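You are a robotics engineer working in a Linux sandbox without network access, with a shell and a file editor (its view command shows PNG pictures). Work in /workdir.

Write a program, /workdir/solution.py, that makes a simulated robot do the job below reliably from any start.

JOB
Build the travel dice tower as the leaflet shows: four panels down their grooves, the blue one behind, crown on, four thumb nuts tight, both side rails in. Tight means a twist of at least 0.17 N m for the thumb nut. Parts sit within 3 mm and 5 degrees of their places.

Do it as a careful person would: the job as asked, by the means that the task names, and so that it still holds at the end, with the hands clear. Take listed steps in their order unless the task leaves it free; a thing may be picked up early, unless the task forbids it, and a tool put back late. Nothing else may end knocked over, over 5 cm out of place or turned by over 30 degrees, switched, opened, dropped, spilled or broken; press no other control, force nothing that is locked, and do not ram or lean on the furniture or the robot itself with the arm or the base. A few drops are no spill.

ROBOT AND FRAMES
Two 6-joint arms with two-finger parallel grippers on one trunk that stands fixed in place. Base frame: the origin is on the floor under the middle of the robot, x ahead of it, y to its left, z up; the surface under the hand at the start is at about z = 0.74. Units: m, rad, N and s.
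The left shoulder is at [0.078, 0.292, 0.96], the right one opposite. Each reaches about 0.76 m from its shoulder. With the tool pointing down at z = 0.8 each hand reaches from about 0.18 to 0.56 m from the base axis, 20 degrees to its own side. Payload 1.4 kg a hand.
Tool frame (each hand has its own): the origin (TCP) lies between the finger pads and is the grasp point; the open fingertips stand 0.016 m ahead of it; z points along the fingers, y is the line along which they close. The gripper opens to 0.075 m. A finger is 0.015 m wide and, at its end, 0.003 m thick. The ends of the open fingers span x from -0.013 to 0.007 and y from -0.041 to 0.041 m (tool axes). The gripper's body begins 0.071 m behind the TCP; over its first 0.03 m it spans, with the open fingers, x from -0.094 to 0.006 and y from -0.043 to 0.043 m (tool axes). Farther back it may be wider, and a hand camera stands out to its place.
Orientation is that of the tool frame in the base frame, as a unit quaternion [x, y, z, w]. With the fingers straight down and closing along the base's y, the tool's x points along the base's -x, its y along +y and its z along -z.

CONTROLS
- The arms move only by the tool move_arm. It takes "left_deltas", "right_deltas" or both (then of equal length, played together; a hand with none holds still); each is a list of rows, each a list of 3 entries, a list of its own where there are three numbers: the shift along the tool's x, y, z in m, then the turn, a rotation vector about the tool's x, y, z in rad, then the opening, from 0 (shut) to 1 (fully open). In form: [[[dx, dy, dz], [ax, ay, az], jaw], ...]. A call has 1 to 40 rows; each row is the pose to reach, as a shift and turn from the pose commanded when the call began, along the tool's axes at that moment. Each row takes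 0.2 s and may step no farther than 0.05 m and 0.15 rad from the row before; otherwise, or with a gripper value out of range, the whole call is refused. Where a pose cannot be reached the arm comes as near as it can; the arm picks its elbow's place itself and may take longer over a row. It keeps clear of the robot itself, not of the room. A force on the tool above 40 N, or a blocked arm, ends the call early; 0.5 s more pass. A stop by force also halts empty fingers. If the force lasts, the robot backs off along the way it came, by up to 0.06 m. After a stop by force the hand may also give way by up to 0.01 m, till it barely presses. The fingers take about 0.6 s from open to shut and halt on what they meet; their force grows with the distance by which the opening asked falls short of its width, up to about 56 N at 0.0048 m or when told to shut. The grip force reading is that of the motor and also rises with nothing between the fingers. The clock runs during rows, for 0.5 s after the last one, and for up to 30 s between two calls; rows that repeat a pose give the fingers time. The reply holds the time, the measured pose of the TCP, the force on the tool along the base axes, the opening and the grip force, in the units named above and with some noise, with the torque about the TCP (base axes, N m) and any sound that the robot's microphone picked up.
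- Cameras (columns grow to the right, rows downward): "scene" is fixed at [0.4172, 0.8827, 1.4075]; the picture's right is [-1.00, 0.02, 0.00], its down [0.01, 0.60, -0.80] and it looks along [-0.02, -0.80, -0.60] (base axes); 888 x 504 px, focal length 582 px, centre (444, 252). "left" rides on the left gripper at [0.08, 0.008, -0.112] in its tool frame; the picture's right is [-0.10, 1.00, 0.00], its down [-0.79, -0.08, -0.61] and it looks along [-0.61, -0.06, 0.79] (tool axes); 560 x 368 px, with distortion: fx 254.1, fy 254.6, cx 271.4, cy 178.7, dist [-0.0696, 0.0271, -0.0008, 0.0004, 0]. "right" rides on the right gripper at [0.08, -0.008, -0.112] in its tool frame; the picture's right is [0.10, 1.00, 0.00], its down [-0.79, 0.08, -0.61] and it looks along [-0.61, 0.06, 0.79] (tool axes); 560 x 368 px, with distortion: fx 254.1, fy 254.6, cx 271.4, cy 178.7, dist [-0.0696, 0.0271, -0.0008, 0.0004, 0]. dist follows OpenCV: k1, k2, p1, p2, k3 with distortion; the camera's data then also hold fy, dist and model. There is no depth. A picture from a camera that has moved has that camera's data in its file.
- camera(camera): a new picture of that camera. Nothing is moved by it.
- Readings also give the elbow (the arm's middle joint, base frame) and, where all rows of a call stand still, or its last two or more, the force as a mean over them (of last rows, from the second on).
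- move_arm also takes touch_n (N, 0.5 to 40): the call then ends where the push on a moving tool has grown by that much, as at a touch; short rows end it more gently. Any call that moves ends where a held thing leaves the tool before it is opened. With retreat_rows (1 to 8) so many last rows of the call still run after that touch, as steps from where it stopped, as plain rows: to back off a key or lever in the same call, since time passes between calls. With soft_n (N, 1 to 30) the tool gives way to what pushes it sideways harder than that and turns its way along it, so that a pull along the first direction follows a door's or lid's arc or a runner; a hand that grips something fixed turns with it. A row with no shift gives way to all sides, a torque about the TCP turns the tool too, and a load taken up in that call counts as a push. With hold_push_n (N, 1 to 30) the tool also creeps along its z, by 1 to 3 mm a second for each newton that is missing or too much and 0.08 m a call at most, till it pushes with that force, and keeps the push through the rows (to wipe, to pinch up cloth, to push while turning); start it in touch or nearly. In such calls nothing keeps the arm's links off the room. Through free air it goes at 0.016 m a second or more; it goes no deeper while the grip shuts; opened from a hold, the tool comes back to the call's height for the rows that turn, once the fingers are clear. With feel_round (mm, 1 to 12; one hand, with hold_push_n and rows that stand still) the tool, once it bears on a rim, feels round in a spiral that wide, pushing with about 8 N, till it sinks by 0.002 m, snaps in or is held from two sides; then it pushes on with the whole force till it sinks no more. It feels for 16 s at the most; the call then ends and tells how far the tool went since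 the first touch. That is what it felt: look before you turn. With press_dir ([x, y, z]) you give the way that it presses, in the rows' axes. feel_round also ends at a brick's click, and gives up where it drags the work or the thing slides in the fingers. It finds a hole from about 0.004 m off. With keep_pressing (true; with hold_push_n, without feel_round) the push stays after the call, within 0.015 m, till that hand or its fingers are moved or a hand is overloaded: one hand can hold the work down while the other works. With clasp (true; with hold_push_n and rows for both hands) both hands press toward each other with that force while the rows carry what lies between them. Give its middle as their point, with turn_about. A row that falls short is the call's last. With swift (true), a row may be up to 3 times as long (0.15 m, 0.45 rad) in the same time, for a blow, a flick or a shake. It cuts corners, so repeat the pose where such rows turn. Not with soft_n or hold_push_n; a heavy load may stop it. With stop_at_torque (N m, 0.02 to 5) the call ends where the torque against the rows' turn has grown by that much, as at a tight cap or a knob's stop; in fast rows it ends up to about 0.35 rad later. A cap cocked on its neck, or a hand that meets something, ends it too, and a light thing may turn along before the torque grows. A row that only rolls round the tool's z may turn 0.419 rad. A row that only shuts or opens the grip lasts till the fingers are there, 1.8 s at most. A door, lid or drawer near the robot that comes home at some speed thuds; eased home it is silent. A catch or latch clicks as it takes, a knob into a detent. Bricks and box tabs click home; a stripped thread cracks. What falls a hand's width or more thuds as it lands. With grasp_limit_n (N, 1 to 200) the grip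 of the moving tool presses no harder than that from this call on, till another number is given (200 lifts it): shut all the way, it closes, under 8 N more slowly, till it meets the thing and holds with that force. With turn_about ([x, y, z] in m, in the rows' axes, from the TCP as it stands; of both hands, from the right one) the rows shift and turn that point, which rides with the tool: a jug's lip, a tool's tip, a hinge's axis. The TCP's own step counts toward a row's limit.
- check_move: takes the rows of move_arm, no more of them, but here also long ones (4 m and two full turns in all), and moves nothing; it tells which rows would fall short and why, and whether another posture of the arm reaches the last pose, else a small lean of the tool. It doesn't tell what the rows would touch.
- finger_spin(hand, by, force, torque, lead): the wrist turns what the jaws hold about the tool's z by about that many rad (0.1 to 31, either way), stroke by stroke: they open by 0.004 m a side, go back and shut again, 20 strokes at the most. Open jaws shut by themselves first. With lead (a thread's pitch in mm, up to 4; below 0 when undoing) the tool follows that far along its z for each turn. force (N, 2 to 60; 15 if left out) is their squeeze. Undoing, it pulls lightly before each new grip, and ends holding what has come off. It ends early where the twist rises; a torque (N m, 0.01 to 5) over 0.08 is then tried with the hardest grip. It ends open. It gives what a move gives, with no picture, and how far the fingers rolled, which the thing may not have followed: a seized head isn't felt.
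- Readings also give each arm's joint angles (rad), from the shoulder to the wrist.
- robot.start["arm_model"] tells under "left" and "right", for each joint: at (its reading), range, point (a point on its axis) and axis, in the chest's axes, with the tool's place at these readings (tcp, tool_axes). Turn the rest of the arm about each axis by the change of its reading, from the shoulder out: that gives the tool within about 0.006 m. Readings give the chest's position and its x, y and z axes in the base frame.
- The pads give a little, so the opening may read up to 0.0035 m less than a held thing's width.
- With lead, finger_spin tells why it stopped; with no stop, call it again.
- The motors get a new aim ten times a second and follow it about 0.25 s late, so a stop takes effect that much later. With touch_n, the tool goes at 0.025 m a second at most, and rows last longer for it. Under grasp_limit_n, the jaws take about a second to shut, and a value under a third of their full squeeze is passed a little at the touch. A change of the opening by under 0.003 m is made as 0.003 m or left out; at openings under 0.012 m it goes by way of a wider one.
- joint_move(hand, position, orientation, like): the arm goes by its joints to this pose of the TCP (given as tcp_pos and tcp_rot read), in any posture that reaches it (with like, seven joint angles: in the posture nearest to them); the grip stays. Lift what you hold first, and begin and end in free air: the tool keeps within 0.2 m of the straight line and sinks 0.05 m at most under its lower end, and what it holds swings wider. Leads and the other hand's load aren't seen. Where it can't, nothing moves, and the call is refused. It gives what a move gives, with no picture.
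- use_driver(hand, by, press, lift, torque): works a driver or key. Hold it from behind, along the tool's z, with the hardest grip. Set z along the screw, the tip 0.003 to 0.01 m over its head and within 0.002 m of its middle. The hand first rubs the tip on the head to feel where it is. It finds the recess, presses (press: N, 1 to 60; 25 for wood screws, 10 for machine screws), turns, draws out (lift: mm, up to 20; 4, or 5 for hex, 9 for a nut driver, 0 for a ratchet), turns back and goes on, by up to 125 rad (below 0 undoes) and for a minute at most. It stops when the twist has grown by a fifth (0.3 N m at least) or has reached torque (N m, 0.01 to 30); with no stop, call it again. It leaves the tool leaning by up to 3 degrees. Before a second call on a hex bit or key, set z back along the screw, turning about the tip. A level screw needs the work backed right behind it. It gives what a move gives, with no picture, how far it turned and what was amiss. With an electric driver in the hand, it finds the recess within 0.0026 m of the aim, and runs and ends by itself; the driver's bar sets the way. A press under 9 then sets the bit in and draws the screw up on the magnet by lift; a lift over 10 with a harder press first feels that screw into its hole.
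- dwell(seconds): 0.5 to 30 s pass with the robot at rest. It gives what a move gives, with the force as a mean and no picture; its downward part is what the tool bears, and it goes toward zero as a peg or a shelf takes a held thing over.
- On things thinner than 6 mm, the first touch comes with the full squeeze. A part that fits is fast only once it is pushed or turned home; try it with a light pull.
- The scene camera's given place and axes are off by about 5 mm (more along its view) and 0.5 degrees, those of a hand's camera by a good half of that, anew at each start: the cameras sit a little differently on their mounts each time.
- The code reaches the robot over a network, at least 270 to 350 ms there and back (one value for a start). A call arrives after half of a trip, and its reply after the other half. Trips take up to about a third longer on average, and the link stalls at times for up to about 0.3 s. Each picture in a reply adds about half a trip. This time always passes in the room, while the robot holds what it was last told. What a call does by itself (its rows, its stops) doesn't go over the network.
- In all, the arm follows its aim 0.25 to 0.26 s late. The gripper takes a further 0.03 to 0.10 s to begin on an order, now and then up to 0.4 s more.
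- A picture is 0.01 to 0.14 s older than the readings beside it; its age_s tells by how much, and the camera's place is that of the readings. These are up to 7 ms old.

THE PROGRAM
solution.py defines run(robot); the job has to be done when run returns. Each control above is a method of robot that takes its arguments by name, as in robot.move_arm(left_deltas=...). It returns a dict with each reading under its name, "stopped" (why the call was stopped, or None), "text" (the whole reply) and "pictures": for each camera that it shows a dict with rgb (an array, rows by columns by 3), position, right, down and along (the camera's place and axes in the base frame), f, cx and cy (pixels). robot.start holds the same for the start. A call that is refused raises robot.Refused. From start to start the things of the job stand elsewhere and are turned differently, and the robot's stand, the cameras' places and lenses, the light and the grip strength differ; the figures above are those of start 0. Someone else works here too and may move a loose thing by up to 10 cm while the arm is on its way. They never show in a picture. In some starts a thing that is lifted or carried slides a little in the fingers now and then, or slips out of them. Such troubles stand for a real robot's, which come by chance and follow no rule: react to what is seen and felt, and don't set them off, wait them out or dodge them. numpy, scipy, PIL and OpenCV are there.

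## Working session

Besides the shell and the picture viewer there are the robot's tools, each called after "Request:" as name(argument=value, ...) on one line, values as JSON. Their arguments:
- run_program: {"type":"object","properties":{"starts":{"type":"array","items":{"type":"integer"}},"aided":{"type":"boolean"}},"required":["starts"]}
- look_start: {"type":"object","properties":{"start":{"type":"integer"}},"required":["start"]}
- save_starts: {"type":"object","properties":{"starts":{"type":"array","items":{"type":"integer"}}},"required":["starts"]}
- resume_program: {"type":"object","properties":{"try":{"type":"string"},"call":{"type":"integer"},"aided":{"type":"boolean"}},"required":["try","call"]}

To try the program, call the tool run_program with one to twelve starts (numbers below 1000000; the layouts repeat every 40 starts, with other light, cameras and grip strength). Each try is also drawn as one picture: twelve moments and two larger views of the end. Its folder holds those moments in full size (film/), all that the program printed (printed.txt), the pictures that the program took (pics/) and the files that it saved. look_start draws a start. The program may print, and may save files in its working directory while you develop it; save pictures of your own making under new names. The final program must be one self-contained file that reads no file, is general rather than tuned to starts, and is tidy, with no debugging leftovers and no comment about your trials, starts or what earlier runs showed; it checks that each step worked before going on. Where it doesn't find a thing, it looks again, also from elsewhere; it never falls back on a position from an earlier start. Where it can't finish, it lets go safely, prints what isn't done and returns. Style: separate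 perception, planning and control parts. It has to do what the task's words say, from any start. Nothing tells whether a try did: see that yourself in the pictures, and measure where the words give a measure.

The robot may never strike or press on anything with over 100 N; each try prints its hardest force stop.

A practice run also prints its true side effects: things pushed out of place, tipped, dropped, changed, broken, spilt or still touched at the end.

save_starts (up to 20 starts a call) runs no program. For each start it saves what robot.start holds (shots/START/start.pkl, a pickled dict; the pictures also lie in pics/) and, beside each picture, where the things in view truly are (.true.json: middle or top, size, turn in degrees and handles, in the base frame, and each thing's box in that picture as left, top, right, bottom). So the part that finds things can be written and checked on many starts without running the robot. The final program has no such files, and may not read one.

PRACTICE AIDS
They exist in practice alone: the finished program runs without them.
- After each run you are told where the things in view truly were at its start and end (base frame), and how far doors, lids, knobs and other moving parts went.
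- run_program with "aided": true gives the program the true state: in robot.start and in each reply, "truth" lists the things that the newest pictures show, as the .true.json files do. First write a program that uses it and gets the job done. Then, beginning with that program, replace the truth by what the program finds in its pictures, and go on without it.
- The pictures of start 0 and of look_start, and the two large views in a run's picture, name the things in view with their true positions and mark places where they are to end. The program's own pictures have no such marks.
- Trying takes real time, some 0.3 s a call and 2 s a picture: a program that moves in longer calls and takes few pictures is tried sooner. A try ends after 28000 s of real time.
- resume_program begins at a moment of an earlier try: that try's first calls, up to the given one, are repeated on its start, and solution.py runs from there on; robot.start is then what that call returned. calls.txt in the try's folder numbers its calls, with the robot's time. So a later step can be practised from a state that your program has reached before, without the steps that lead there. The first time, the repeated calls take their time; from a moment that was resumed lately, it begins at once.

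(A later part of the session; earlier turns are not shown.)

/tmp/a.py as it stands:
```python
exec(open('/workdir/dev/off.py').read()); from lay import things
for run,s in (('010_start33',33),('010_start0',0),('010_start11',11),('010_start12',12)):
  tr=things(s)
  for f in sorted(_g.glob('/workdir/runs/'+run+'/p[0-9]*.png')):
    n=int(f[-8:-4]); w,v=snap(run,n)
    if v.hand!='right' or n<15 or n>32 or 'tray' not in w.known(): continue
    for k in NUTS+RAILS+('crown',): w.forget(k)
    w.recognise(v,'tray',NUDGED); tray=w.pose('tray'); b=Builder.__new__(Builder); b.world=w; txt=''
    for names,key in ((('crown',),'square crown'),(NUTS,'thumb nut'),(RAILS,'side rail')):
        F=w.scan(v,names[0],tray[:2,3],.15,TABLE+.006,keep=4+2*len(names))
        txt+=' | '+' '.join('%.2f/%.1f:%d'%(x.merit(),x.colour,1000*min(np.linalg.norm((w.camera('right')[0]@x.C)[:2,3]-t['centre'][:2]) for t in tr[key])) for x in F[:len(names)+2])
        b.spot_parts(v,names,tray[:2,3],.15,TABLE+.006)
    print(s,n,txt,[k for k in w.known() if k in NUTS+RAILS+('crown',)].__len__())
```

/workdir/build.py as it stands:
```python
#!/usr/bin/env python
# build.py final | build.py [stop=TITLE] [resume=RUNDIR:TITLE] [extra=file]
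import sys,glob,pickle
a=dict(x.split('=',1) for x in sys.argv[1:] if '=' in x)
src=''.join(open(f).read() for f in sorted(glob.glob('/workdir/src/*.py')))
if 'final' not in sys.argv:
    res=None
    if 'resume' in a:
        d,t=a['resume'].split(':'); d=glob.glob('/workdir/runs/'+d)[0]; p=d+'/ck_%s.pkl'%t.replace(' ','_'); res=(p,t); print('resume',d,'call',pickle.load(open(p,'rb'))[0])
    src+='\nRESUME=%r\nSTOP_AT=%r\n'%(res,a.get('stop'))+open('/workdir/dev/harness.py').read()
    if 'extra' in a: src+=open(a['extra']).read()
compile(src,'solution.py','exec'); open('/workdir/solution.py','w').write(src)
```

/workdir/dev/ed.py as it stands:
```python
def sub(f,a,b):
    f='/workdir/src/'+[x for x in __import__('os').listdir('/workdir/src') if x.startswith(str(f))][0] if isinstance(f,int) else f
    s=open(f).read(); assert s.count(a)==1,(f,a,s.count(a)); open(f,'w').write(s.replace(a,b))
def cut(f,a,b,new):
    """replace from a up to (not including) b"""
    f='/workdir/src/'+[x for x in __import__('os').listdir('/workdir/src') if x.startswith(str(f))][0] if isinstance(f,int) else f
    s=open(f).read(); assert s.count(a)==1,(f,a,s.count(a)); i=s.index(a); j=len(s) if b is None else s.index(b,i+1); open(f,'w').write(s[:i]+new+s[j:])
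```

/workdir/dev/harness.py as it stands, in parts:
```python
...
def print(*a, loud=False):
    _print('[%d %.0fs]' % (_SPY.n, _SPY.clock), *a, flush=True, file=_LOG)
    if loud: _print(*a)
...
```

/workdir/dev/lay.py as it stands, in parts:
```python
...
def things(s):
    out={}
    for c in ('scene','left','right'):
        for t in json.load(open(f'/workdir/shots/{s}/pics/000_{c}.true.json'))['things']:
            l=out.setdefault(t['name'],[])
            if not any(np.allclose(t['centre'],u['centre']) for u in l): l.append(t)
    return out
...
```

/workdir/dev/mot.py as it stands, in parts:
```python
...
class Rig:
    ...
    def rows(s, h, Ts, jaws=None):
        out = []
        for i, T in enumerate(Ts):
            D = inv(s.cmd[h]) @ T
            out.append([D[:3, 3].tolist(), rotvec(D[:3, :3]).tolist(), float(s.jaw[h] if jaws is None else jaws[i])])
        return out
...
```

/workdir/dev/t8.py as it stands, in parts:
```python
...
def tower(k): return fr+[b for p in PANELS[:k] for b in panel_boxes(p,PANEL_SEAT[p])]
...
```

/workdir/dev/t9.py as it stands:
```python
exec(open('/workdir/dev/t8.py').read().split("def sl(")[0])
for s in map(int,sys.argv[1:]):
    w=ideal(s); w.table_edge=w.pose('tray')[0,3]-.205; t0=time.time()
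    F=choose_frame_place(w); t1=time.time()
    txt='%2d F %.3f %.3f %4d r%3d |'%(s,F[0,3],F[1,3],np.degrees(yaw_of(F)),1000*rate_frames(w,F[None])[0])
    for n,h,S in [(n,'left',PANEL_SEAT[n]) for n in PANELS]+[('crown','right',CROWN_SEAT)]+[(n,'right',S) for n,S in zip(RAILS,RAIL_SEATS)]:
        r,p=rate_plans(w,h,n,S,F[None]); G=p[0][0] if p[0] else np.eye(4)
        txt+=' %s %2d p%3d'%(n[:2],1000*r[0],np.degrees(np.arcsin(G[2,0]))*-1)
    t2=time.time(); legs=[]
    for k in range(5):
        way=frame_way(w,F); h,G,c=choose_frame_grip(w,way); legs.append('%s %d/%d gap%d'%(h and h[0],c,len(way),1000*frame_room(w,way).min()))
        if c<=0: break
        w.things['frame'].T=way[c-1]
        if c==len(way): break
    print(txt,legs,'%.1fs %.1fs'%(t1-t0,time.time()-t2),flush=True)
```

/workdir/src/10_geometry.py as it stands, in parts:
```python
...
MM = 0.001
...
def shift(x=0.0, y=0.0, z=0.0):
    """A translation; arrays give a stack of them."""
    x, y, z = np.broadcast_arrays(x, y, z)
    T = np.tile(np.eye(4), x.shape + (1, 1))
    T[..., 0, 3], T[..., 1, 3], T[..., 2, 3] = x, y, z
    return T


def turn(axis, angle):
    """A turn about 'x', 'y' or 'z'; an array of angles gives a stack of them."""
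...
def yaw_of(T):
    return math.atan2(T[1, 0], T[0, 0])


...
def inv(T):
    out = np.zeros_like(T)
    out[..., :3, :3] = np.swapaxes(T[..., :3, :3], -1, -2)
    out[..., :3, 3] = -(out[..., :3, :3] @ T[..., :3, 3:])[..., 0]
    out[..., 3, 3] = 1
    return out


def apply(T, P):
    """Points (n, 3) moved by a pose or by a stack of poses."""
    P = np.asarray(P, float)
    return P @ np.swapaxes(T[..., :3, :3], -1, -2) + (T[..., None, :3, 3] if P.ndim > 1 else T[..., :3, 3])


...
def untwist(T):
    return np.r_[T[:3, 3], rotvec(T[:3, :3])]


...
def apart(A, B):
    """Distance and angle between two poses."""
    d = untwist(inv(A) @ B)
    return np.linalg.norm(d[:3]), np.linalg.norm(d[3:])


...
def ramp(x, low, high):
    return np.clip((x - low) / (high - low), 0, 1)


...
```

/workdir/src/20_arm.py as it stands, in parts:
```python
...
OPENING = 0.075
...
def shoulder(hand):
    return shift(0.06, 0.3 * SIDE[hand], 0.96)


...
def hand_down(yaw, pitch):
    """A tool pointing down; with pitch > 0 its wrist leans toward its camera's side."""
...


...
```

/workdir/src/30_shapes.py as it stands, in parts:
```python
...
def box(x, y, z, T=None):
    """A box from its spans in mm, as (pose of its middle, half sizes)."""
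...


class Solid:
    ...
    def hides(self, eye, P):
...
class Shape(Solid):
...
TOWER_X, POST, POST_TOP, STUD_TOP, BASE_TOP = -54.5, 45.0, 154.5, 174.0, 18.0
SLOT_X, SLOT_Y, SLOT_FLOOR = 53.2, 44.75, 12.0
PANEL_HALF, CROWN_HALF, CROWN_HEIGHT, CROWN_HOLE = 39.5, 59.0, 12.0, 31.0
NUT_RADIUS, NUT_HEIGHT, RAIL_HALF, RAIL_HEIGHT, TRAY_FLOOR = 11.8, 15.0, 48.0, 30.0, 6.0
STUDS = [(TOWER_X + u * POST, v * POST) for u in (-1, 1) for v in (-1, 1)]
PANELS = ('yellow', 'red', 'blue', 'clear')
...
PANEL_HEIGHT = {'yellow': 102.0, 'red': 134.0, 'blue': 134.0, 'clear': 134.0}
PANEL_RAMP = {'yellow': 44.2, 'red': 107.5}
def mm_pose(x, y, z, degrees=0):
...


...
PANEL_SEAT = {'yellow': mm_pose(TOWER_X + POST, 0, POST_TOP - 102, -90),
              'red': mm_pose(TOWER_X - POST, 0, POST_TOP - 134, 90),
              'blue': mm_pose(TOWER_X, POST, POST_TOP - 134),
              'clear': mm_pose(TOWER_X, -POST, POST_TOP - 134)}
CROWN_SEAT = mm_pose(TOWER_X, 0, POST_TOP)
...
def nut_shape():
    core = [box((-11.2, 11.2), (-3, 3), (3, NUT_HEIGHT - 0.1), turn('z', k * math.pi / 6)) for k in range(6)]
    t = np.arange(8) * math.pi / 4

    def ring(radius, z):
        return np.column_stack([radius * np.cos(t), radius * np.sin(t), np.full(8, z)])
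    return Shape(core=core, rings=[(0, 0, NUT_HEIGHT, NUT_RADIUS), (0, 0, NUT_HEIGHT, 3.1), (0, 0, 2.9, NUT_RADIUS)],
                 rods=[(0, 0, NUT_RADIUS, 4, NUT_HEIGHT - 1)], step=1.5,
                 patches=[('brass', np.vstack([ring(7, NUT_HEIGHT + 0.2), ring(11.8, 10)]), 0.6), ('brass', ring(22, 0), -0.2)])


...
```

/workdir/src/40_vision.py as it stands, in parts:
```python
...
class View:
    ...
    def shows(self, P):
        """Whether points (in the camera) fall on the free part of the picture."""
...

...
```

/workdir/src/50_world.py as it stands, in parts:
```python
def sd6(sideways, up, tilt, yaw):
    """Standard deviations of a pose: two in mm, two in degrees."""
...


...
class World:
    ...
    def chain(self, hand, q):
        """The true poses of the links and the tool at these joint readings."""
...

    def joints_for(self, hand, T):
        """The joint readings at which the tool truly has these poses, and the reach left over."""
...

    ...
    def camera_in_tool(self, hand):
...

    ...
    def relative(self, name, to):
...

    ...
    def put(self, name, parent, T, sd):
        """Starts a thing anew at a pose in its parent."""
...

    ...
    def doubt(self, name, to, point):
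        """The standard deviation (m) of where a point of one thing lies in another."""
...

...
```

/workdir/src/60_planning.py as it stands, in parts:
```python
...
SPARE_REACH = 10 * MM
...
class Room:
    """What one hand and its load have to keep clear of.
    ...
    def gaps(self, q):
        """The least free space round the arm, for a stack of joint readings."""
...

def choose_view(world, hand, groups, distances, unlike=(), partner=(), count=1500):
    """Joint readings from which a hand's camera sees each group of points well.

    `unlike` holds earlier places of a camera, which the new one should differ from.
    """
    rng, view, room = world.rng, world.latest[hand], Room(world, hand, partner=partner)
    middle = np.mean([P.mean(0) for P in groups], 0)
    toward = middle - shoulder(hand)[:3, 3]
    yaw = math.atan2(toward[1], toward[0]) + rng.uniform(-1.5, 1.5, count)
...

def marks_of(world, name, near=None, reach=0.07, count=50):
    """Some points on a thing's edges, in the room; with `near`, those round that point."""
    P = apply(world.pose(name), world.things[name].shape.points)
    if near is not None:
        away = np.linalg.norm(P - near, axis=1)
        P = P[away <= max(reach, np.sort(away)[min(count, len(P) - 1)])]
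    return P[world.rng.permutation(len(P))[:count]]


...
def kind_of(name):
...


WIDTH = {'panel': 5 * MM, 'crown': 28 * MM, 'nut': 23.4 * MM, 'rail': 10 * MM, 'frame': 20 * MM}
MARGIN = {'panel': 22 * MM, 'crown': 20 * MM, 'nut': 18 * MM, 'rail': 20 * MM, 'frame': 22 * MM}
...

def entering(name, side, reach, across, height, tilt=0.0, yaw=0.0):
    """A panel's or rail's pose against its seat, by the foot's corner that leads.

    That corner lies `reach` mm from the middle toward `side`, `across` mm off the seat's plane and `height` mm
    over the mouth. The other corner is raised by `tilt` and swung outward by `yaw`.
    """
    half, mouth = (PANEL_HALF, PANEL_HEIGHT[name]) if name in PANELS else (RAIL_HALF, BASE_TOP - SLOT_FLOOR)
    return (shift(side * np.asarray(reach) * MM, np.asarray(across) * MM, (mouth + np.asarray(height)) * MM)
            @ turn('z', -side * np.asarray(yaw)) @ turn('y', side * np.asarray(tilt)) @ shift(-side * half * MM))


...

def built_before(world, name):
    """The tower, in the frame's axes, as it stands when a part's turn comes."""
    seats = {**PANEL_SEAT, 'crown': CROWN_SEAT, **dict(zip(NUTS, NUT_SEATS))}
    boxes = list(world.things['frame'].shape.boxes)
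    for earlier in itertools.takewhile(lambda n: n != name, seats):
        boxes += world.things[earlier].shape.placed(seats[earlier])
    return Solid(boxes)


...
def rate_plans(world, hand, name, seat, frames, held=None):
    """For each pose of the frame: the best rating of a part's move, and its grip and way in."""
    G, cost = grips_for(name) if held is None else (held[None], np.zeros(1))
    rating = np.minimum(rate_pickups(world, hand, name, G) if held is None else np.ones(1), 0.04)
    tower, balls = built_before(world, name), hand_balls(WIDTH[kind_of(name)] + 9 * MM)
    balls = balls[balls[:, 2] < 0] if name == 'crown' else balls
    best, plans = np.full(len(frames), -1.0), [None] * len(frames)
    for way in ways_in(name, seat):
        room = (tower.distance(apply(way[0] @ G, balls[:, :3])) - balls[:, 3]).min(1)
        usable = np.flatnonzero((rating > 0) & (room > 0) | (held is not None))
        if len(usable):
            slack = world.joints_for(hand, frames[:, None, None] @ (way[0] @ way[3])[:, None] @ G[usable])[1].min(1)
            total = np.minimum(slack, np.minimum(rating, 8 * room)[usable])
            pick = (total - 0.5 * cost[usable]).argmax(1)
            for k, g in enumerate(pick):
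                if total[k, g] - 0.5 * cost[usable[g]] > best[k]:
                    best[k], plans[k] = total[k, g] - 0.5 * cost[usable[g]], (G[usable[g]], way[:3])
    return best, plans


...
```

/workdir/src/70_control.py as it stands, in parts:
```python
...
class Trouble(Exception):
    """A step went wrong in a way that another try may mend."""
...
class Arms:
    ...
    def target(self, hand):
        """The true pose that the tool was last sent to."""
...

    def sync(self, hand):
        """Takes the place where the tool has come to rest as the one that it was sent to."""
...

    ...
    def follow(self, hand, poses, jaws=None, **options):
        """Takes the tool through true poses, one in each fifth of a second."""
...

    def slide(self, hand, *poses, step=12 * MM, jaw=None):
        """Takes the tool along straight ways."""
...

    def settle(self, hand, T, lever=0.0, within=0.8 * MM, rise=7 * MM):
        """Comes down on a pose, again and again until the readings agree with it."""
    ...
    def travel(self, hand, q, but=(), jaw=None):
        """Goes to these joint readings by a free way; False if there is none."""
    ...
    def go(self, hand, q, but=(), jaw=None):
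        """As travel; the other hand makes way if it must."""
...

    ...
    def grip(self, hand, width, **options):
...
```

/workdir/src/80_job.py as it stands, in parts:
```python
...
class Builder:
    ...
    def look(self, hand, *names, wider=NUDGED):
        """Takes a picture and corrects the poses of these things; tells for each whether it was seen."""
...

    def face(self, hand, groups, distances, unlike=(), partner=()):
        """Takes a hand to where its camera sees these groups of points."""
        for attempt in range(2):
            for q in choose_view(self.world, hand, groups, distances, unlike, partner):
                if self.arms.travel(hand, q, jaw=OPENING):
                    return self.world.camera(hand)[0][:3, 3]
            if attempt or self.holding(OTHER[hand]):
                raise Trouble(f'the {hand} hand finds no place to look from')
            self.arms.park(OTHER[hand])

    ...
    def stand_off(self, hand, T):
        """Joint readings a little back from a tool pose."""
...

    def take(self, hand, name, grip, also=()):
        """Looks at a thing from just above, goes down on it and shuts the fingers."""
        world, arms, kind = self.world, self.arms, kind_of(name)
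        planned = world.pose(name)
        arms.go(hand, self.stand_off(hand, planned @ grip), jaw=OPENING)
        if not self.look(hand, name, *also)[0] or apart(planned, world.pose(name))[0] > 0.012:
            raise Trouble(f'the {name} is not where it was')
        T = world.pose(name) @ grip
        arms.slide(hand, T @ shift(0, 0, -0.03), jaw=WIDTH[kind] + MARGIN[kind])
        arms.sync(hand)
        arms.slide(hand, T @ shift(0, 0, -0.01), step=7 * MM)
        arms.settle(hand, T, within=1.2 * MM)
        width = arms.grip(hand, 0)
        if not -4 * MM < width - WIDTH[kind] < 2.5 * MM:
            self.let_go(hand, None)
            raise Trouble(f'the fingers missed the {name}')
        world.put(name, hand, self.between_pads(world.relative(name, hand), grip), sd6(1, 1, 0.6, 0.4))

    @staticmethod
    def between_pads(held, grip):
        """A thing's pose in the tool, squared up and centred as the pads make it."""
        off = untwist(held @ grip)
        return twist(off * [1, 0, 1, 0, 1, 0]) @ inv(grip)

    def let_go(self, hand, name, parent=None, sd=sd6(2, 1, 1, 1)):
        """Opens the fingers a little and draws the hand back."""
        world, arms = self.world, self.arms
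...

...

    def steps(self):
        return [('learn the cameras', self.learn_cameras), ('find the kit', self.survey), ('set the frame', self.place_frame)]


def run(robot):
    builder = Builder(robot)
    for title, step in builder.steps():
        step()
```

```bash
cd /workdir && python - <<'E'
from dev.ed import *
sub(30,"NUT_RADIUS, NUT_HEIGHT, RAIL_HALF, RAIL_HEIGHT, TRAY_FLOOR = 11.8,","NUT_RADIUS, NUT_HEIGHT, RAIL_HALF, RAIL_HEIGHT, TRAY_FLOOR = 11.55,")
sub(30,"box((-11.2, 11.2), (-3, 3), (3, NUT_HEIGHT - 0.1)","box((-10.9, 10.9), (-2.9, 2.9), (4.1, NUT_HEIGHT - 0.1)")
sub(30,"(0, 0, 2.9, NUT_RADIUS)","(0, 0, 4, NUT_RADIUS)")
sub(30,"NUT_RADIUS, 4, NUT_HEIGHT - 1)","NUT_RADIUS, 5, NUT_HEIGHT - 1)")
sub(30,"ring(11.8, 10)","ring(11.5, 10)")
sub(30,"'clear': mm_pose(TOWER_X, -POST, POST_TOP - 134)}","'clear': mm_pose(TOWER_X, -POST, POST_TOP - 134, 180)}")
cut(60,"def choose_view(","def marks_of",'''def view_candidates(world, hand, room, middle, distances, count=1500):
    """Free joint readings at which a hand's camera faces a point; the present ones among them."""
    rng, found = world.rng, [world.q[hand][None]]
    toward = middle - shoulder(hand)[:3, 3]
    for attempt in range(6):
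        yaw = math.atan2(toward[1], toward[0]) + rng.uniform(-1.7, 1.7, count)
        T = hand_down(yaw, rng.uniform(-0.6, 1.3, count)) @ turn('x', rng.uniform(-0.7, 0.7, count))
        ray = np.column_stack([rng.uniform(-0.35, 0.35, count), rng.uniform(-0.45, -0.2, count), np.ones(count)])
        aimed = apply(world.camera_in_tool(hand), ray * rng.uniform(*distances, (count, 1)) * (1 + 0.06 * attempt))
        T[:, :3, 3] = middle - (T[:, :3, :3] @ aimed[..., None])[..., 0]
        q, slack = world.joints_for(hand, T)
        q = np.vstack([found.pop(), q[slack > SPARE_REACH][:250]])
        found.append(q[room.gaps(q) > 22 * MM] if len(q) else q)
        if len(found[0]) >= 70:
            break
    return found[0][:110]


def choose_view(world, hand, groups, distances, unlike=(), partner=(), steep=1.0):
    """Joint readings from which a hand's camera sees each group of points well, the best first.

    `unlike` holds earlier places of a camera, which the new one should differ from.
    """
    view, middle = world.latest[hand], np.mean([P.mean(0) for P in groups], 0)
    q = view_candidates(world, hand, Room(world, hand, opening=OPENING, partner=partner), middle, distances)
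    screens, scores = world.screens(hand), []
    for camera, joints in zip(world.chain(hand, q)[6] @ world.camera_in_tool(hand), q):
        eye, motion = camera[:3, 3], np.linalg.norm(joints - world.q[hand])
        score = -0.08 * motion - 0.15 * (motion > 0)
        for P in groups:
            seen = view.shows(apply(inv(camera), P))
            seen[seen] = ~screens.hides(eye, P[seen])
            score += 1.5 * math.log(seen.mean() + 0.01) / len(groups)
        distance = np.linalg.norm(eye - middle)
        way = (eye - middle) / distance
        score += steep * math.log(max(way[2], 0.05)) - 0.8 * math.log(max(distance, distances[0]))
        for earlier in unlike:
            score -= ramp(way @ (earlier - middle) / np.linalg.norm(earlier - middle), 0.75, 1.0)
        scores.append(score)
    return q[np.argsort(scores)[::-1][:4]]


''')
cut(60,"def entering(","def built_before",'''class Entry:
    """A way for a part into its seat. Its poses are told by the corner of its foot that leads.

    That corner lies `reach` mm from the middle toward `side`, `across` mm toward `out` and `height` mm
    over the mouth. The other corner is raised by `tilt` and swung toward `out` by `yaw`.
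    """

    def __init__(self, name, seat, side=0, out=1):
        self.name, self.seat, self.side, self.out = name, seat, side, out
        self.half, self.depth = {'panel': (PANEL_HALF, PANEL_HEIGHT.get(name)), 'rail': (RAIL_HALF, BASE_TOP - SLOT_FLOOR),
                                 'crown': (0, STUD_TOP - POST_TOP)}[kind_of(name)]

    def pose(self, reach, across, height, tilt=0.0, yaw=0.0, roll=0.0):
        """The part's pose in the frame."""
        return (self.seat @ shift(self.side * reach * MM, self.out * across * MM, (self.depth + height) * MM)
                @ turn('z', -self.side * self.out * yaw) @ turn('y', self.side * tilt) @ turn('x', -self.out * roll)
                @ shift(-self.side * self.half * MM))

    def values(self, T):
        """What `pose` takes to give this pose."""
        T = inv(self.seat) @ T
        x, y, z = apply(T, (self.side * self.half * MM, 0, 0)) / MM
        return np.array([self.side * x, self.out * y, z - self.depth, -self.side * math.asin(T[2, 0]),
                         -self.side * self.out * yaw_of(T), -self.out * math.atan2(T[2, 1], T[2, 2])])

    def passes(self):
        """The poses that take most reach."""
        if self.name in PANELS:
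            return [self.seat, self.pose(*BESIDE_GROOVE), self.pose(*OVER_GROOVE), self.pose(44, 0, 0, 0.1)]
        return [self.seat, self.pose(self.half, 0, 16, 0.1)]


BESIDE_GROOVE, OVER_GROOVE = (30, 25, 9, 0.1, 0.16), (31, -2, 9, 0.1, 0.16)


def ways_in(name, seat):
    if name == 'crown':
        return [Entry(name, seat @ turn('z', k * math.pi / 2)) for k in range(4)]
    return [Entry(name, seat @ turn('z', (out < 0) * math.pi), side, out)
            for side in (-1, 1) for out in ((1,) if name in PANEL_RAMP else (1, -1))]


''')
sub(60,"room = (tower.distance(apply(way[0] @ G, balls[:, :3]))","room = (tower.distance(apply(way.seat @ G, balls[:, :3]))")
sub(60,"frames[:, None, None] @ (way[0] @ way[3])[:, None] @ G[usable]","frames[:, None, None] @ np.array(way.passes())[:, None] @ G[usable]")
sub(60,"(G[usable[g]], way[:3])","(G[usable[g]], way)")
sub(80,"""    def face(self, hand, groups, distances, unlike=(), partner=()):""","""    def face(self, hand, groups, distances, unlike=(), **wishes):""")
sub(80,"choose_view(self.world, hand, groups, distances, unlike, partner):\n                if self.arms.travel(hand, q, jaw=OPENING):","choose_view(self.world, hand, groups, distances, unlike, **wishes):\n                if np.array_equal(q, self.world.q[hand]) or self.arms.travel(hand, q, jaw=OPENING):")
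cut(80,"    def take(self","    @staticmethod",'''    def take(self, hand, name, grip):
        """Looks at a thing from just above, goes down on it and shuts the fingers."""
        world, arms, kind = self.world, self.arms, kind_of(name)
        planned, holder = world.pose(name), world.things[name].parent
        arms.go(hand, self.stand_off(hand, planned @ grip), jaw=OPENING)
        seen = self.look(hand, *[holder] * bool(holder), name)
        if not any(seen) or apart(planned, world.pose(name))[0] > 0.012:
            raise Trouble(f'the {name} is not where it was')
        T = world.pose(name) @ grip
        arms.slide(hand, T @ shift(0, 0, -0.03), jaw=WIDTH[kind] + MARGIN[kind])
        arms.sync(hand)
        arms.slide(hand, T @ shift(0, 0, -0.01), step=7 * MM)
        arms.settle(hand, T, within=1.2 * MM)
        width = arms.grip(hand, 0)
        print('gripped', name, width, untwist(inv(T) @ world.pose(hand)))
        if not -4 * MM < width - WIDTH[kind] < 2.5 * MM:
            self.let_go(hand, None)
            raise Trouble(f'the fingers missed the {name}')
        world.put(name, hand, self.between_pads(world.relative(name, hand), grip), sd6(1, 1, 0.6, 0.4))

''')
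cut(80,"    def steps(self):","def run(",'''    # -- the panels

    def fetch(self, hand, name, seat):
        """Takes a part with a grip that serves for its seat, and lifts it."""
        world, arms = self.world, self.arms
        rating, (plan,) = rate_plans(world, hand, name, seat, world.pose('frame')[None])
        if plan is None:
            raise Trouble(f'the {name} is out of reach')
        self.take(hand, name, plan[0])
        arms.slide(hand, shift(0, 0, 0.04) @ arms.target(hand), step=6 * MM)
        arms.sync(hand)
        self.look(hand, name)
        return plan[1]

    def tool_for(self, hand, name, T):
        """The tool's pose that gives a held part this pose in the frame."""
        return self.world.pose('frame') @ T @ inv(self.world.relative(name, hand))

    def steer(self, hand, way, *rows):
        """Takes a held part through rows of Entry values; tells where it has got to."""
        self.arms.follow(hand, [self.tool_for(hand, way.name, way.pose(*row)) for row in rows])
        at = way.values(self.world.relative(way.name, 'frame'))
        print('steer', np.array(rows[-1]), '->', at, self.arms.reply[hand + '_force'])
        return at

    def fit_panel(self, name):
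        world, arms, hand, eye = self.world, self.arms, 'left', 'right'
        way = self.fetch(hand, name, PANEL_SEAT[name])

        def joints(T):
            return world.joints_for(hand, self.tool_for(hand, name, T))[0]

        def watch():
            self.look(eye, 'frame', name)
            self.look(hand, 'frame', name)
            print('watch', way.values(world.relative(name, 'frame')), 'doubt', [round(1000 * world.doubt(name, 'frame', (s * 0.04, 0, 0)), 2) for s in (way.side, -way.side)])
        arms.go(hand, joints(way.pose(*BESIDE_GROOVE)))
        mouth = apply(world.pose('frame') @ way.seat, (0, 0, way.depth * MM))
        self.face(eye, [marks_of(world, 'frame', mouth), marks_of(world, name, mouth)], (0.17, 0.24),
                  partner=[joints(T) for T in way.passes()], steep=0.3)
        watch()
        arms.sync(hand)
        arms.slide(hand, self.tool_for(hand, name, way.pose(*OVER_GROOVE)), step=5 * MM)
        arms.sync(hand)
        watch()
        arms.settle(hand, self.tool_for(hand, name, way.pose(31, -2, -4, 0.1, 0.16)), lever=0.12)
        watch()
        self.steer(hand, way, *np.linspace((31, -2, -4, 0.1, 0.16), (39, -2, -4, 0.1, 0.16), 5))
        self.steer(hand, way, *np.linspace((39, -2, -4, 0.1, 0.16), (42, 3, -4, 0.1, 0.16), 8))
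        watch()
        self.steer(hand, way, *np.linspace((42, 3, -4, 0.1, 0.16), (44, 0, -4, 0.1, 0.1), 6))
        self.steer(hand, way, *np.linspace((44, 0, -4, 0.1, 0.1), (44, 0, -4, 0.1, 0), 6))
        watch()
        self.steer(hand, way, *[(44 - k / 4, 0, -4 - k / 3, 0.1 - k / 150, 0.025 * math.sin(k * math.pi / 3)) for k in range(1, 13)])
        watch()
        self.steer(hand, way, *np.linspace((41, 0, -8, 0.02, 0), (39.5, 0, -20, 0, 0), 6))
        watch()
        at = self.steer(hand, way, *np.linspace((39.5, 0, -20, 0, 0), (39.5, 0, -30, 0, 0), 4))
        if at[2] > -20:
            raise Trouble('stuck')
        self.steer(hand, way, *np.linspace((39.5, 0, -30, 0, 0), (39.5, 0, -way.depth - 3, 0, 0), 20))
        watch()
        self.let_go(hand, name, 'frame')
        watch()

    def steps(self):
        return ([('learn the cameras', self.learn_cameras), ('find the kit', self.survey), ('set the frame', self.place_frame)]
                + [(f'fit the {name} panel', lambda name=name: self.fit_panel(name)) for name in PANELS])


''')
E
python dev/t9.py 0 2 && python /tmp/a.py | awk '{print $1,$2,$NF}' | tr '\n' ';' && python build.py
```

```text
 0 F 0.367 0.124  -70 r 28 | ye 39 p 11 re 36 p 17 bl 38 p 22 cl 37 p 22 cr 33 p 34 ra 37 p 34 ra 36 p 34 ['l 15/15 gap15'] 1.5s 0.4s
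 2 F 0.397 -0.053 -100 r  5 | ye 14 p 22 re 24 p 34 bl  2 p-22 cl 37 p 40 cr 39 p 11 ra 37 p 34 ra 37 p 34 ['r 26/26 gap22'] 1.4s 0.5s
33 16 5;33 18 3;33 20 4;33 22 5;33 24 2;33 26 3;33 28 5;33 30 1;33 32 3;0 16 1;0 18 5;0 20 5;0 22 2;0 24 6;0 26 7;0 28 4;11 16 0;11 18 4;11 20 1;11 22 7;11 24 5;11 30 0;12 16 0;12 18 4;
```

Request:
run_program(starts=[0,11,33,12], aided=true)

```text
start 0: the program ran to its end; ended at 432 s after 214 calls; force stops 0; side effects: none; picture: runs/011_start0/film.png
truly, at the start (base frame, m): tower frame middle [0.443, 0.12, 0.827], turned -27.0 degrees; short yellow panel middle [0.378, 0.462, 0.798], turned -92.0 degrees; clear panel middle [0.399, 0.346, 0.815], turned -92.0 degrees; blue panel middle [0.488, 0.459, 0.815], turned -92.0 degrees; tall red panel middle [0.459, 0.344, 0.814], turned -92.0 degrees; square crown middle [0.489, -0.121, 0.752], turned -95.0 degrees; side rail middle [0.398, -0.239, 0.761], turned 59.0 degrees; side rail middle [0.399, -0.102, 0.761], turned -95.0 degrees; thumb nut middle [0.526, -0.232, 0.753], turned 72.0 degrees; thumb nut middle [0.515, -0.279, 0.753], turned -95.0 degrees; thumb nut middle [0.462, -0.218, 0.753], turned -95.0 degrees; thumb nut middle [0.466, -0.288, 0.753], turned 173.0 degrees; fittings tray middle [0.463, -0.171, 0.746], turned -95.0 degrees; panel stand middle [0.431, 0.403, 0.753], turned -92.0 degrees
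truly, at the end (base frame, m): tower frame middle [0.341, 0.114, 0.827], turned -72.0 degrees; short yellow panel middle [0.33, 0.147, 0.841], turned -162.0 degrees; clear panel middle [0.281, 0.152, 0.825], turned 108.0 degrees; blue panel middle [0.366, 0.181, 0.825], turned 108.0 degrees; tall red panel middle [0.317, 0.187, 0.825], turned 18.0 degrees; square crown middle [0.489, -0.121, 0.752], turned -95.0 degrees; side rail middle [0.398, -0.239, 0.761], turned 59.0 degrees; side rail middle [0.399, -0.102, 0.761], turned -95.0 degrees; thumb nut middle [0.526, -0.232, 0.753], turned 72.0 degrees; thumb nut middle [0.515, -0.279, 0.753], turned -95.0 degrees; thumb nut middle [0.462, -0.218, 0.753], turned -95.0 degrees; thumb nut middle [0.466, -0.288, 0.753], turned 173.0 degrees; panel stand middle [0.431, 0.402, 0.753], turned -92.0 degrees; fittings tray middle [0.463, -0.171, 0.746], turned -95.0 degrees
ALL DONE

start 11: the program ran to its end; ended at 110 s after 33 calls; force stops 0; side effects: none; picture: runs/011_start11/film.png
truly, at the start (base frame, m): tower frame middle [0.331, -0.025, 0.827], turned -159.0 degrees; short yellow panel middle [0.261, 0.297, 0.798], turned -91.0 degrees; clear panel middle [0.285, 0.181, 0.815], turned -91.0 degrees; blue panel middle [0.372, 0.296, 0.815], turned -91.0 degrees; tall red panel middle [0.345, 0.18, 0.814], turned -91.0 degrees; square crown middle [0.361, -0.26, 0.752], turned -85.0 degrees; side rail middle [0.28, -0.383, 0.761], turned -85.0 degrees; side rail middle [0.269, -0.258, 0.761], turned -85.0 degrees; thumb nut middle [0.409, -0.355, 0.753], turned -85.0 degrees; thumb nut middle [0.414, -0.411, 0.753], turned -85.0 degrees; thumb nut middle [0.351, -0.361, 0.753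], turned -85.0 degrees; thumb nut middle [0.356, -0.416, 0.753], turned -85.0 degrees; fittings tray middle [0.344, -0.314, 0.746], turned -85.0 degrees; panel stand middle [0.316, 0.238, 0.753], turned -91.0 degrees; travel tower leaflet middle [0.596, -0.265, 0.873], turned -90.0 degrees
truly, at the end (base frame, m): tower frame middle [0.331, -0.025, 0.827], turned -159.0 degrees; short yellow panel middle [0.261, 0.297, 0.798], turned -91.0 degrees; clear panel middle [0.285, 0.181, 0.815], turned -91.0 degrees; blue panel middle [0.372, 0.296, 0.815], turned -91.0 degrees; tall red panel middle [0.345, 0.18, 0.814], turned -91.0 degrees; square crown middle [0.361, -0.26, 0.752], turned -85.0 degrees; side rail middle [0.28, -0.383, 0.761], turned -85.0 degrees; side rail middle [0.269, -0.258, 0.761], turned -85.0 degrees; thumb nut middle [0.409, -0.355, 0.753], turned -85.0 degrees; thumb nut middle [0.414, -0.411, 0.753], turned -85.0 degrees; thumb nut middle [0.351, -0.361, 0.753], turned -85.0 degrees; thumb nut middle [0.356, -0.416, 0.753], turned -85.0 degrees; fittings tray middle [0.344, -0.314, 0.746], turned -85.0 degrees; travel tower leaflet middle [0.596, -0.265, 0.873], turned -90.0 degrees; panel stand middle [0.316, 0.238, 0.753], turned -91.0 degrees; red t-shirt middle [0.544, 0.526, 0.79], its own corners (two of the hem, then the upper outer ends) [[0.501, 0.428, 0.746], [0.519, 0.46, 0.745], [0.584, 0.43, 0.774], [0.569, 0.43, 0.748]], the middle of its top edge [0.566, 0.584, 0.823], 12% lying open
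find the kit Trouble('not all parts were found in the tray')

start 33: the program ran to its end; ended at 519 s after 240 calls; force stops 0; side effects: none; picture: runs/011_start33/film.png
truly, at the start (base frame, m): tower frame middle [0.536, 0.059, 0.827], turned 31.0 degrees; short yellow panel middle [0.428, 0.389, 0.798], turned -84.0 degrees; clear panel middle [0.465, 0.276, 0.815], turned -84.0 degrees; blue panel middle [0.538, 0.4, 0.815], turned -84.0 degrees; tall red panel middle [0.524, 0.282, 0.814], turned -84.0 degrees; square crown middle [0.554, -0.162, 0.752], turned -91.0 degrees; side rail middle [0.473, -0.289, 0.761], turned -91.0 degrees; side rail middle [0.475, -0.163, 0.761], turned -91.0 degrees; thumb nut middle [0.604, -0.275, 0.753], turned -91.0 degrees; thumb nut middle [0.603, -0.331, 0.753], turned -91.0 degrees; thumb nut middle [0.53, -0.263, 0.753], turned 175.0 degrees; thumb nut middle [0.548, -0.348, 0.753], turned -25.0 degrees; panel stand middle [0.489, 0.337, 0.753], turned -84.0 degrees; fittings tray middle [0.544, -0.227, 0.746], turned -91.0 degrees
truly, at the end (base frame, m): tower frame middle [0.386, 0.07, 0.827], turned -89.0 degrees; short yellow panel middle [0.385, 0.105, 0.841], turned -179.0 degrees; clear panel middle [0.34, 0.124, 0.825], turned -89.0 degrees; blue panel middle [0.43, 0.126, 0.825], turned 91.0 degrees; tall red panel middle [0.384, 0.146, 0.825], turned 1.0 degrees; square crown middle [0.554, -0.162, 0.752], turned -91.0 degrees; side rail middle [0.473, -0.289, 0.761], turned -91.0 degrees; side rail middle [0.475, -0.163, 0.761], turned -91.0 degrees; thumb nut middle [0.604, -0.275, 0.753], turned -91.0 degrees; thumb nut middle [0.603, -0.331, 0.753], turned -91.0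 degrees; thumb nut middle [0.53, -0.263, 0.753], turned 175.0 degrees; thumb nut middle [0.548, -0.348, 0.753], turned -25.0 degrees; panel stand middle [0.488, 0.336, 0.753], turned -84.0 degrees; fittings tray middle [0.544, -0.227, 0.746], turned -91.0 degrees
ALL DONE

start 12: the program ran to its end; ended at 314 s after 137 calls; force stops 0; side effects: none; picture: runs/011_start12/film.png
truly, at the start (base frame, m): tower frame middle [0.452, -0.024, 0.827], turned -89.0 degrees; short yellow panel middle [0.358, 0.329, 0.798], turned -101.0 degrees; clear panel middle [0.36, 0.21, 0.815], turned -101.0 degrees; blue panel middle [0.466, 0.308, 0.815], turned -101.0 degrees; tall red panel middle [0.419, 0.199, 0.814], turned -101.0 degrees; square crown middle [0.453, -0.272, 0.752], turned -88.0 degrees; side rail middle [0.365, -0.39, 0.761], turned -88.0 degrees; side rail middle [0.36, -0.265, 0.761], turned -88.0 degrees; thumb nut middle [0.495, -0.37, 0.753], turned -88.0 degrees; thumb nut middle [0.497, -0.426, 0.753], turned -88.0 degrees; thumb nut middle [0.437, -0.372, 0.753], turned -88.0 degrees; thumb nut middle [0.439, -0.428, 0.753], turned -88.0 degrees; fittings tray middle [0.432, -0.325, 0.746], turned -88.0 degrees; panel stand middle [0.401, 0.261, 0.753], turned -101.0 degrees; travel tower leaflet middle [0.708, -0.25, 0.873], turned -86.0 degrees
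truly, at the end (base frame, m): tower frame middle [0.31, -0.036, 0.827], turned -90.0 degrees; short yellow panel middle [0.31, -0.002, 0.841], turned -180.0 degrees; clear panel middle [0.36, 0.21, 0.815], turned -101.0 degrees; blue panel middle [0.466, 0.308, 0.815], turned -101.0 degrees; tall red panel middle [0.309, 0.04, 0.825], turned 0.0 degrees; square crown middle [0.453, -0.272, 0.752], turned -88.0 degrees; side rail middle [0.36, -0.265, 0.761], turned -88.0 degrees; thumb nut middle [0.495, -0.37, 0.753], turned -88.0 degrees; thumb nut middle [0.497, -0.426, 0.753], turned -88.0 degrees; thumb nut middle [0.437, -0.372, 0.753], turned -88.0 degrees; thumb nut middle [0.439, -0.428, 0.753], turned -88.0 degrees; panel stand middle [0.401, 0.261, 0.753], turned -101.0 degrees; red t-shirt middle [0.644, 0.526, 0.79], its own corners (two of the hem, then the upper outer ends) [[0.601, 0.428, 0.746], [0.619, 0.46, 0.745], [0.684, 0.43, 0.774], [0.669, 0.43, 0.748]], the middle of its top edge [0.666, 0.584, 0.823], 12% lying open; washing basket middle [0.65, 0.53, 0.782], turned 180.0 degrees; fittings tray middle [0.432, -0.325, 0.746], turned -88.0 degrees; travel tower leaflet middle [0.708, -0.25, 0.873], turned -86.0 degrees
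fit the blue panel Trouble('the left arm fell short')
```

```bash
cd /workdir; sed -n '/set the frame/,/fit the blue/p' runs/011_start0/log.txt | cut -c1-190
```

```text
[29 99s] ===== set the frame
[31 104s]   see l frame True (0.78 n887 c1.0 s11) moved 2.4 0.1 0.4s
[35 112s] gripped frame 0.02 [-0.0005  0.0003  0.0022  0.0016  0.0027 -0.0016]
[36 113s] lift [ 0.0007 -0.      0.0094 -0.0004  0.0059 -0.006 ] [-0.0014 -0.0003 -0.0086  0.0019 -0.008   0.0034] [-7.6, 4.5, -4.3]
[37 114s] lift [-0.0017 -0.002   0.0047  0.0124 -0.0016  0.0019] [-0.0002  0.0015 -0.0134 -0.0106 -0.0072  0.0017] [-3.0, 1.9, -7.3]
[38 116s] lift [-0.0002 -0.0032  0.0016  0.0114  0.0025  0.004 ] [-0.0004  0.0044 -0.0152 -0.0221 -0.0106 -0.0021] [4.1, -2.0, -6.3]
[39 117s] lift [-0.0005 -0.0004  0.0016  0.0036  0.0027  0.0044] [-0.0001  0.0047 -0.0169 -0.0255 -0.0136 -0.0064] [0.2, -0.2, -5.9]
[40 121s] carried [-0.0024 -0.0051  0.0116 -0.023   0.0043  0.0061]
[42 125s] down [-0.0001 -0.0036 -0.0005 -0.0095 -0.003  -0.0025]
[46 133s]   see l frame True (0.79 n1010 c1.0 s2) moved 0.3 0.2 0.5s
[46 133s]   see l stand True (0.73 n27 c1.0 s0) moved 0.0 0.0 0.1s
[46 133s]   see l tray True (0.85 n449 c1.0 s13) moved 0.7 0.1 0.2s
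[46 133s] ===== fit the yellow panel
[48 138s]   see l stand True (0.85 n125 c1.0 s2) moved 0.5 0.1 0.4s
[48 138s]   see l yellow True (0.64 n211 c0.6 s13) moved 1.0 0.9 0.1s
[52 146s] gripped yellow 0.0041 [-0.0001  0.0008  0.0009 -0.0024 -0.     -0.0053]
[54 148s]   see l yellow True (0.77 n178 c0.9 s2) moved 1.6 0.3 0.2s
[57 161s]   see r frame True (0.81 n604 c1.0 s2) moved 0.1 0.0 0.4s
[57 161s]   see r yellow True (0.81 n164 c1.0 s21) moved 3.2 0.4 0.1s
[58 161s]   see l frame True (0.83 n623 c1.0 s6) moved 0.0 0.1 0.3s
[58 161s]   see l yellow True (0.73 n178 c0.9 s5) moved 0.2 0.1 0.0s
[58 161s] watch [30.5379 26.1124 10.2802  0.1052  0.1575 -0.0037] doubt [0.42, 0.43]
[60 165s]   see r frame True (0.81 n573 c1.0 s3) moved 0.0 0.0 0.3s
[60 165s]   see r yellow True (0.84 n171 c1.0 s8) moved 1.2 0.2 0.1s
[61 165s]   see l frame True (0.75 n659 c1.0 s2) moved 0.0 0.0 0.3s
[61 165s]   see l yellow True (0.77 n178 c1.0 s3) moved 0.1 0.1 0.0s
[61 165s] watch [32.52   -4.5692  7.0674  0.0975  0.1643  0.0092] doubt [0.33, 0.35]
[66 175s]   see r frame True (0.83 n509 c1.0 s2) moved 0.0 0.0 0.3s
[66 175s]   see r yellow True (0.86 n173 c1.0 s4) moved 0.8 0.1 0.1s
[67 175s]   see l frame True (0.74 n675 c1.0 s2) moved 0.0 0.0 0.4s
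[67 175s]   see l yellow True (0.72 n178 c1.0 s2) moved 0.1 0.0 0.0s
[67 175s] watch [31.2421 -2.8742 -3.6135  0.1027  0.1602  0.0003] doubt [0.29, 0.31]
[68 179s] steer [39.   -2.   -4.    0.1   0.16] -> [35.0735 -1.9636 -5.0533  0.1094  0.1593  0.0015] [2.0, -0.8, 0.7]
[69 181s] steer [42.    3.   -4.    0.1   0.16] -> [37.5917  1.3715 -5.1769  0.12    0.1592  0.0083] [-0.9, 1.2, 0.2]
[70 181s]   see r frame True (0.83 n500 c1.0 s2) moved 0.0 0.0 0.3s
[70 181s]   see r yellow True (0.86 n173 c1.0 s4) moved 0.9 0.1 0.1s
[71 181s]   see l frame True (0.75 n688 c1.0 s3) moved 0.0 0.0 0.4s
[71 181s]   see l yellow True (0.73 n174 c1.0 s2) moved 0.0 0.0 0.0s
[71 181s] watch [36.7942  0.0063 -4.3303  0.1221  0.1592  0.0111] doubt [0.27, 0.29]
[72 185s] steer [44.   0.  -4.   0.1  0.1] -> [38.0327  0.0357 -5.5726  0.1183  0.1048  0.0055] [2.2, 0.0, 0.8]
[73 187s] steer [44.   0.  -4.   0.1  0. ] -> [37.8302  0.2208 -4.8543  0.1229  0.0029  0.0023] [0.4, -0.8, -1.2]
[74 187s]   see r frame True (0.82 n531 c1.0 s3) moved 0.0 0.0 0.3s
[74 187s]   see r yellow True (0.81 n178 c1.0 s2) moved 0.7 0.1 0.1s
[75 187s]   see l frame True (0.76 n659 c0.9 s1) moved 0.0 0.0 0.4s
[75 187s]   see l yellow True (0.71 n174 c0.9 s3) moved 0.0 0.0 0.0s
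[75 187s] watch [38.4616  0.2702 -4.6145  0.1234  0.0055  0.0031] doubt [0.26, 0.27]
[76 192s] steer [41.    0.   -8.    0.02 -0.  ] -> [38.6657  0.3335 -9.2888  0.0346 -0.0014  0.0025] [-1.3, 1.8, -0.8]
[77 192s]   see r frame True (0.84 n496 c1.0 s2) moved 0.0 0.0 0.3s
[77 192s]   see r yellow True (0.83 n173 c1.0 s3) moved 0.8 0.1 0.1s
[78 192s]   see l frame True (0.72 n654 c0.9 s8) moved 0.0 0.0 0.4s
[78 192s]   see l yellow True (0.80 n171 c1.0 s4) moved 0.0 0.0 0.0s
[78 192s] watch [38.8507  0.0354 -7.9922  0.0319  0.0006  0.0022] doubt [0.26, 0.27]
[79 196s] steer [ 39.5   0.  -20.    0.    0. ] -> [ 38.2763   0.7367 -18.9676   0.0126  -0.0043  -0.0034] [-0.3, -0.2, 1.1]
[80 196s]   see r frame True (0.84 n449 c1.0 s2) moved 0.0 0.0 0.3s
[80 196s]   see r yellow True (0.83 n159 c1.0 s3) moved 0.5 0.1 0.0s
[81 196s]   see l frame True (0.71 n685 c0.9 s9) moved 0.1 0.0 0.3s
[81 196s]   see l yellow True (0.79 n166 c0.9 s5) moved 0.0 0.0 0.0s
[81 196s] watch [ 38.0358   0.1164 -18.4762   0.012   -0.0037  -0.003 ] doubt [0.24, 0.25]
[82 200s] steer [ 39.5   0.  -30.    0.    0. ] -> [ 38.1862   0.271  -28.9902   0.0118  -0.0049  -0.0037] [0.3, -0.5, 0.6]
[83 204s] steer [  39.5    0.  -105.     0.     0. ] -> [  38.2846    2.0736 -102.4369    0.0111    0.0011   -0.011 ] [1.1, -0.9, 0.4]
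[84 204s]   see r frame True (0.86 n322 c1.0 s3) moved 0.0 0.0 0.3s
[84 204s]   see r yellow True (0.72 n28 c1.0 s2) moved 0.8 0.1 0.1s
[85 204s]   see l frame True (0.70 n1101 c1.0 s12) moved 0.2 0.0 0.4s
[85 204s]   see l yellow True (0.61 n92 c1.0 s4) moved 0.0 0.0 0.0s
[85 204s] watch [  37.4216    0.656  -101.7427    0.0068   -0.0005   -0.0119] doubt [0.23, 0.23]
[88 209s]   see r frame True (0.84 n430 c1.0 s2) moved 0.0 0.0 0.3s
[88 209s]   see r yellow True (0.84 n54 c1.0 s2) moved 1.4 0.8 0.1s
[89 209s]   see l frame True (0.72 n1140 c1.0 s4) moved 0.0 0.0 0.4s
[89 209s]   see l yellow True (0.78 n139 c0.9 s5) moved 1.1 0.5 0.1s
[89 209s] watch [  37.6376    0.4783 -102.7899   -0.0073    0.0008   -0.0078] doubt [0.45, 0.43]
[89 209s] ===== fit the red panel
[91 217s]   see l stand True (0.92 n120 c1.0 s3) moved 0.3 0.0 0.3s
[91 217s]   see l red False (0.44 n213 c0.1 s22) (0.46 n229 c0.1 s22) moved 0.0 0.0 0.3s
[95 225s] gripped red 0.0041 [-0.0003  0.0001  0.0011 -0.0039 -0.0038  0.0016]
[97 227s]   see l red False (0.43 n206 c0.0 s24) (0.43 n206 c0.0 s24) moved 0.0 0.0 0.5s
[100 240s]   see r frame True (0.88 n1256 c1.0 s1) moved 0.0 0.0 0.5s
[100 240s]   see r red True (0.69 n250 c0.7 s20) moved 5.2 1.2 0.2s
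[101 240s]   see l frame True (0.77 n231 c1.0 s10) moved 0.1 0.0 0.2s
[101 240s]   see l red False (0.45 n208 c0.0 s21) (0.45 n208 c0.0 s21) moved 0.0 0.0 0.3s
[101 240s] watch [28.0304 22.9538 14.6515  0.0844  0.1683  0.0114] doubt [0.58, 0.56]
[103 244s]   see r frame True (0.88 n1236 c1.0 s4) moved 0.1 0.0 0.1s
[103 244s]   see r red True (0.57 n264 c0.5 s2) moved 1.0 0.2 0.2s
[104 244s]   see l frame True (0.84 n202 c1.0 s1) moved 0.0 0.0 0.2s
[104 244s]   see l red False (0.45 n208 c0.0 s22) (0.45 n208 c0.0 s23) moved 0.0 0.0 0.3s
[104 244s] watch [31.823   1.9677  7.2734  0.095   0.1607 -0.0068] doubt [0.45, 0.43]
[108 253s]   see r frame True (0.87 n1232 c1.0 s2) moved 0.0 0.0 0.1s
[108 253s]   see r red True (0.54 n304 c0.4 s37) moved 2.5 0.6 0.2s
[109 253s]   see l frame True (0.89 n263 c1.0 s15) moved 0.0 0.0 0.3s
[109 253s]   see l red False (0.46 n208 c0.0 s14) (0.46 n208 c0.0 s14) moved 0.0 0.0 0.2s
[109 253s] watch [30.0214 -0.5824 -5.7639  0.1044  0.151  -0.0049] doubt [0.38, 0.37]
[110 257s] steer [39.   -2.   -4.    0.1   0.16] -> [35.1698 -2.9655 -4.1966  0.1121  0.1625  0.0034] [3.0, -1.9, 1.3]
[111 259s] steer [42.    3.   -4.    0.1   0.16] -> [35.0575 -1.3536 -2.4237  0.1198  0.1663  0.0145] [1.1, -1.6, 0.3]
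[112 259s]   see r frame True (0.87 n1241 c1.0 s2) moved 0.0 0.0 0.1s
[112 259s]   see r red True (0.53 n282 c0.4 s5) moved 1.0 0.3 0.2s
[113 259s]   see l frame True (0.85 n222 c1.0 s10) moved 0.0 0.0 0.3s
[113 259s]   see l red False (0.45 n208 c0.0 s17) (0.46 n216 c0.5 s364) moved 0.0 0.0 0.2s
[113 259s] watch [34.6319 -0.9255 -1.9529  0.1199  0.1642  0.0142] doubt [0.35, 0.34]
[114 263s] steer [44.   0.  -4.   0.1  0.1] -> [39.8753 -0.8883 -3.2815  0.1116  0.1183  0.0029] [0.8, 0.8, 0.7]
[115 265s] steer [44.   0.  -4.   0.1  0. ] -> [39.4199  0.1547 -3.4455  0.1129  0.0148  0.0008] [-1.6, 0.8, -1.8]
[116 265s]   see r frame True (0.87 n1227 c1.0 s1) moved 0.0 0.0 0.1s
[116 265s]   see r red False (0.49 n272 c0.4 s5) (0.49 n272 c0.4 s6) moved 0.0 0.0 0.4s
[117 265s]   see l frame True (0.82 n193 c1.0 s2) moved 0.1 0.0 0.3s
[117 265s]   see l red False (0.45 n208 c0.0 s20) (0.38 n206 c0.2 s42) moved 0.0 0.0 0.2s
[117 265s] watch [39.2155  0.8684 -2.8602  0.1146  0.0118 -0.0005] doubt [0.44, 0.45]
[118 270s] steer [41.    0.   -8.    0.02 -0.  ] -> [39.0122  0.9719 -8.4415  0.0308  0.0018 -0.0006] [-0.8, 0.1, -1.6]
[119 270s]   see r frame True (0.87 n1213 c1.0 s0) moved 0.0 0.0 0.1s
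[119 270s]   see r red True (0.52 n293 c0.4 s5) moved 0.5 0.2 0.2s
[120 270s]   see l frame True (0.73 n293 c1.0 s11) moved 0.1 0.0 0.3s
[120 270s]   see l red False (0.30 n203 c0.2 s18) (0.47 n204 c0.1 s26) moved 0.0 0.0 0.2s
[120 270s] watch [39.0586  1.1454 -8.1055  0.0328  0.0006 -0.0008] doubt [0.32, 0.3]
[121 274s] steer [ 39.5   0.  -20.    0.    0. ] -> [ 39.45     0.1177 -18.6572   0.0076   0.0065   0.001 ] [-1.6, 0.9, -0.6]
[122 274s]   see r frame True (0.87 n1188 c1.0 s1) moved 0.0 0.0 0.1s
[122 274s]   see r red False (0.48 n283 c0.3 s4) (0.47 n283 c0.3 s4) moved 0.0 0.0 0.4s
[123 274s]   see l frame True (0.68 n302 c1.0 s7) moved 0.1 0.0 0.3s
[123 274s]   see l red False (0.31 n201 c0.2 s22) (0.48 n206 c0.1 s27) moved 0.0 0.0 0.2s
[123 274s] watch [ 39.469    0.0023 -17.8992   0.0075   0.0064   0.0031] doubt [0.36, 0.35]
[124 278s] steer [ 39.5   0.  -30.    0.    0. ] -> [ 39.1123  -0.0573 -29.3568   0.0051   0.0096   0.0012] [-0.2, 0.1, 0.3]
[125 283s] steer [  39.5    0.  -137.     0.     0. ] -> [  38.7412    0.2399 -134.8844    0.008     0.0057    0.0043] [0.3, 0.9, 4.0]
[126 283s]   see r frame True (0.87 n993 c1.0 s1) moved 0.0 0.0 0.1s
[126 283s]   see r red True (0.78 n136 c1.0 s2) moved 1.0 0.1 0.2s
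[127 283s]   see l frame True (0.76 n401 c1.0 s12) moved 0.1 0.0 0.3s
[127 283s]   see l red True (0.58 n81 c0.4 s17) moved 0.6 0.1 0.0s
[127 283s] watch [  37.7936    0.3263 -133.6322    0.0085    0.0071   -0.0016] doubt [0.32, 0.32]
[130 288s]   see r frame True (0.88 n1024 c1.0 s1) moved 0.0 0.0 0.1s
[130 288s]   see r red False (0.49 n167 c0.2 s3) (0.49 n167 c0.2 s3) moved 0.0 0.0 0.3s
[131 288s]   see l frame True (0.77 n560 c1.0 s2) moved 0.0 0.0 0.4s
[131 288s]   see l red True (0.64 n136 c0.6 s2) moved 0.9 1.3 0.1s
[131 288s] watch [  38.5106    0.3128 -133.1596   -0.0119   -0.0008   -0.0042] doubt [1.44, 1.23]
[131 288s] ===== fit the blue panel
```

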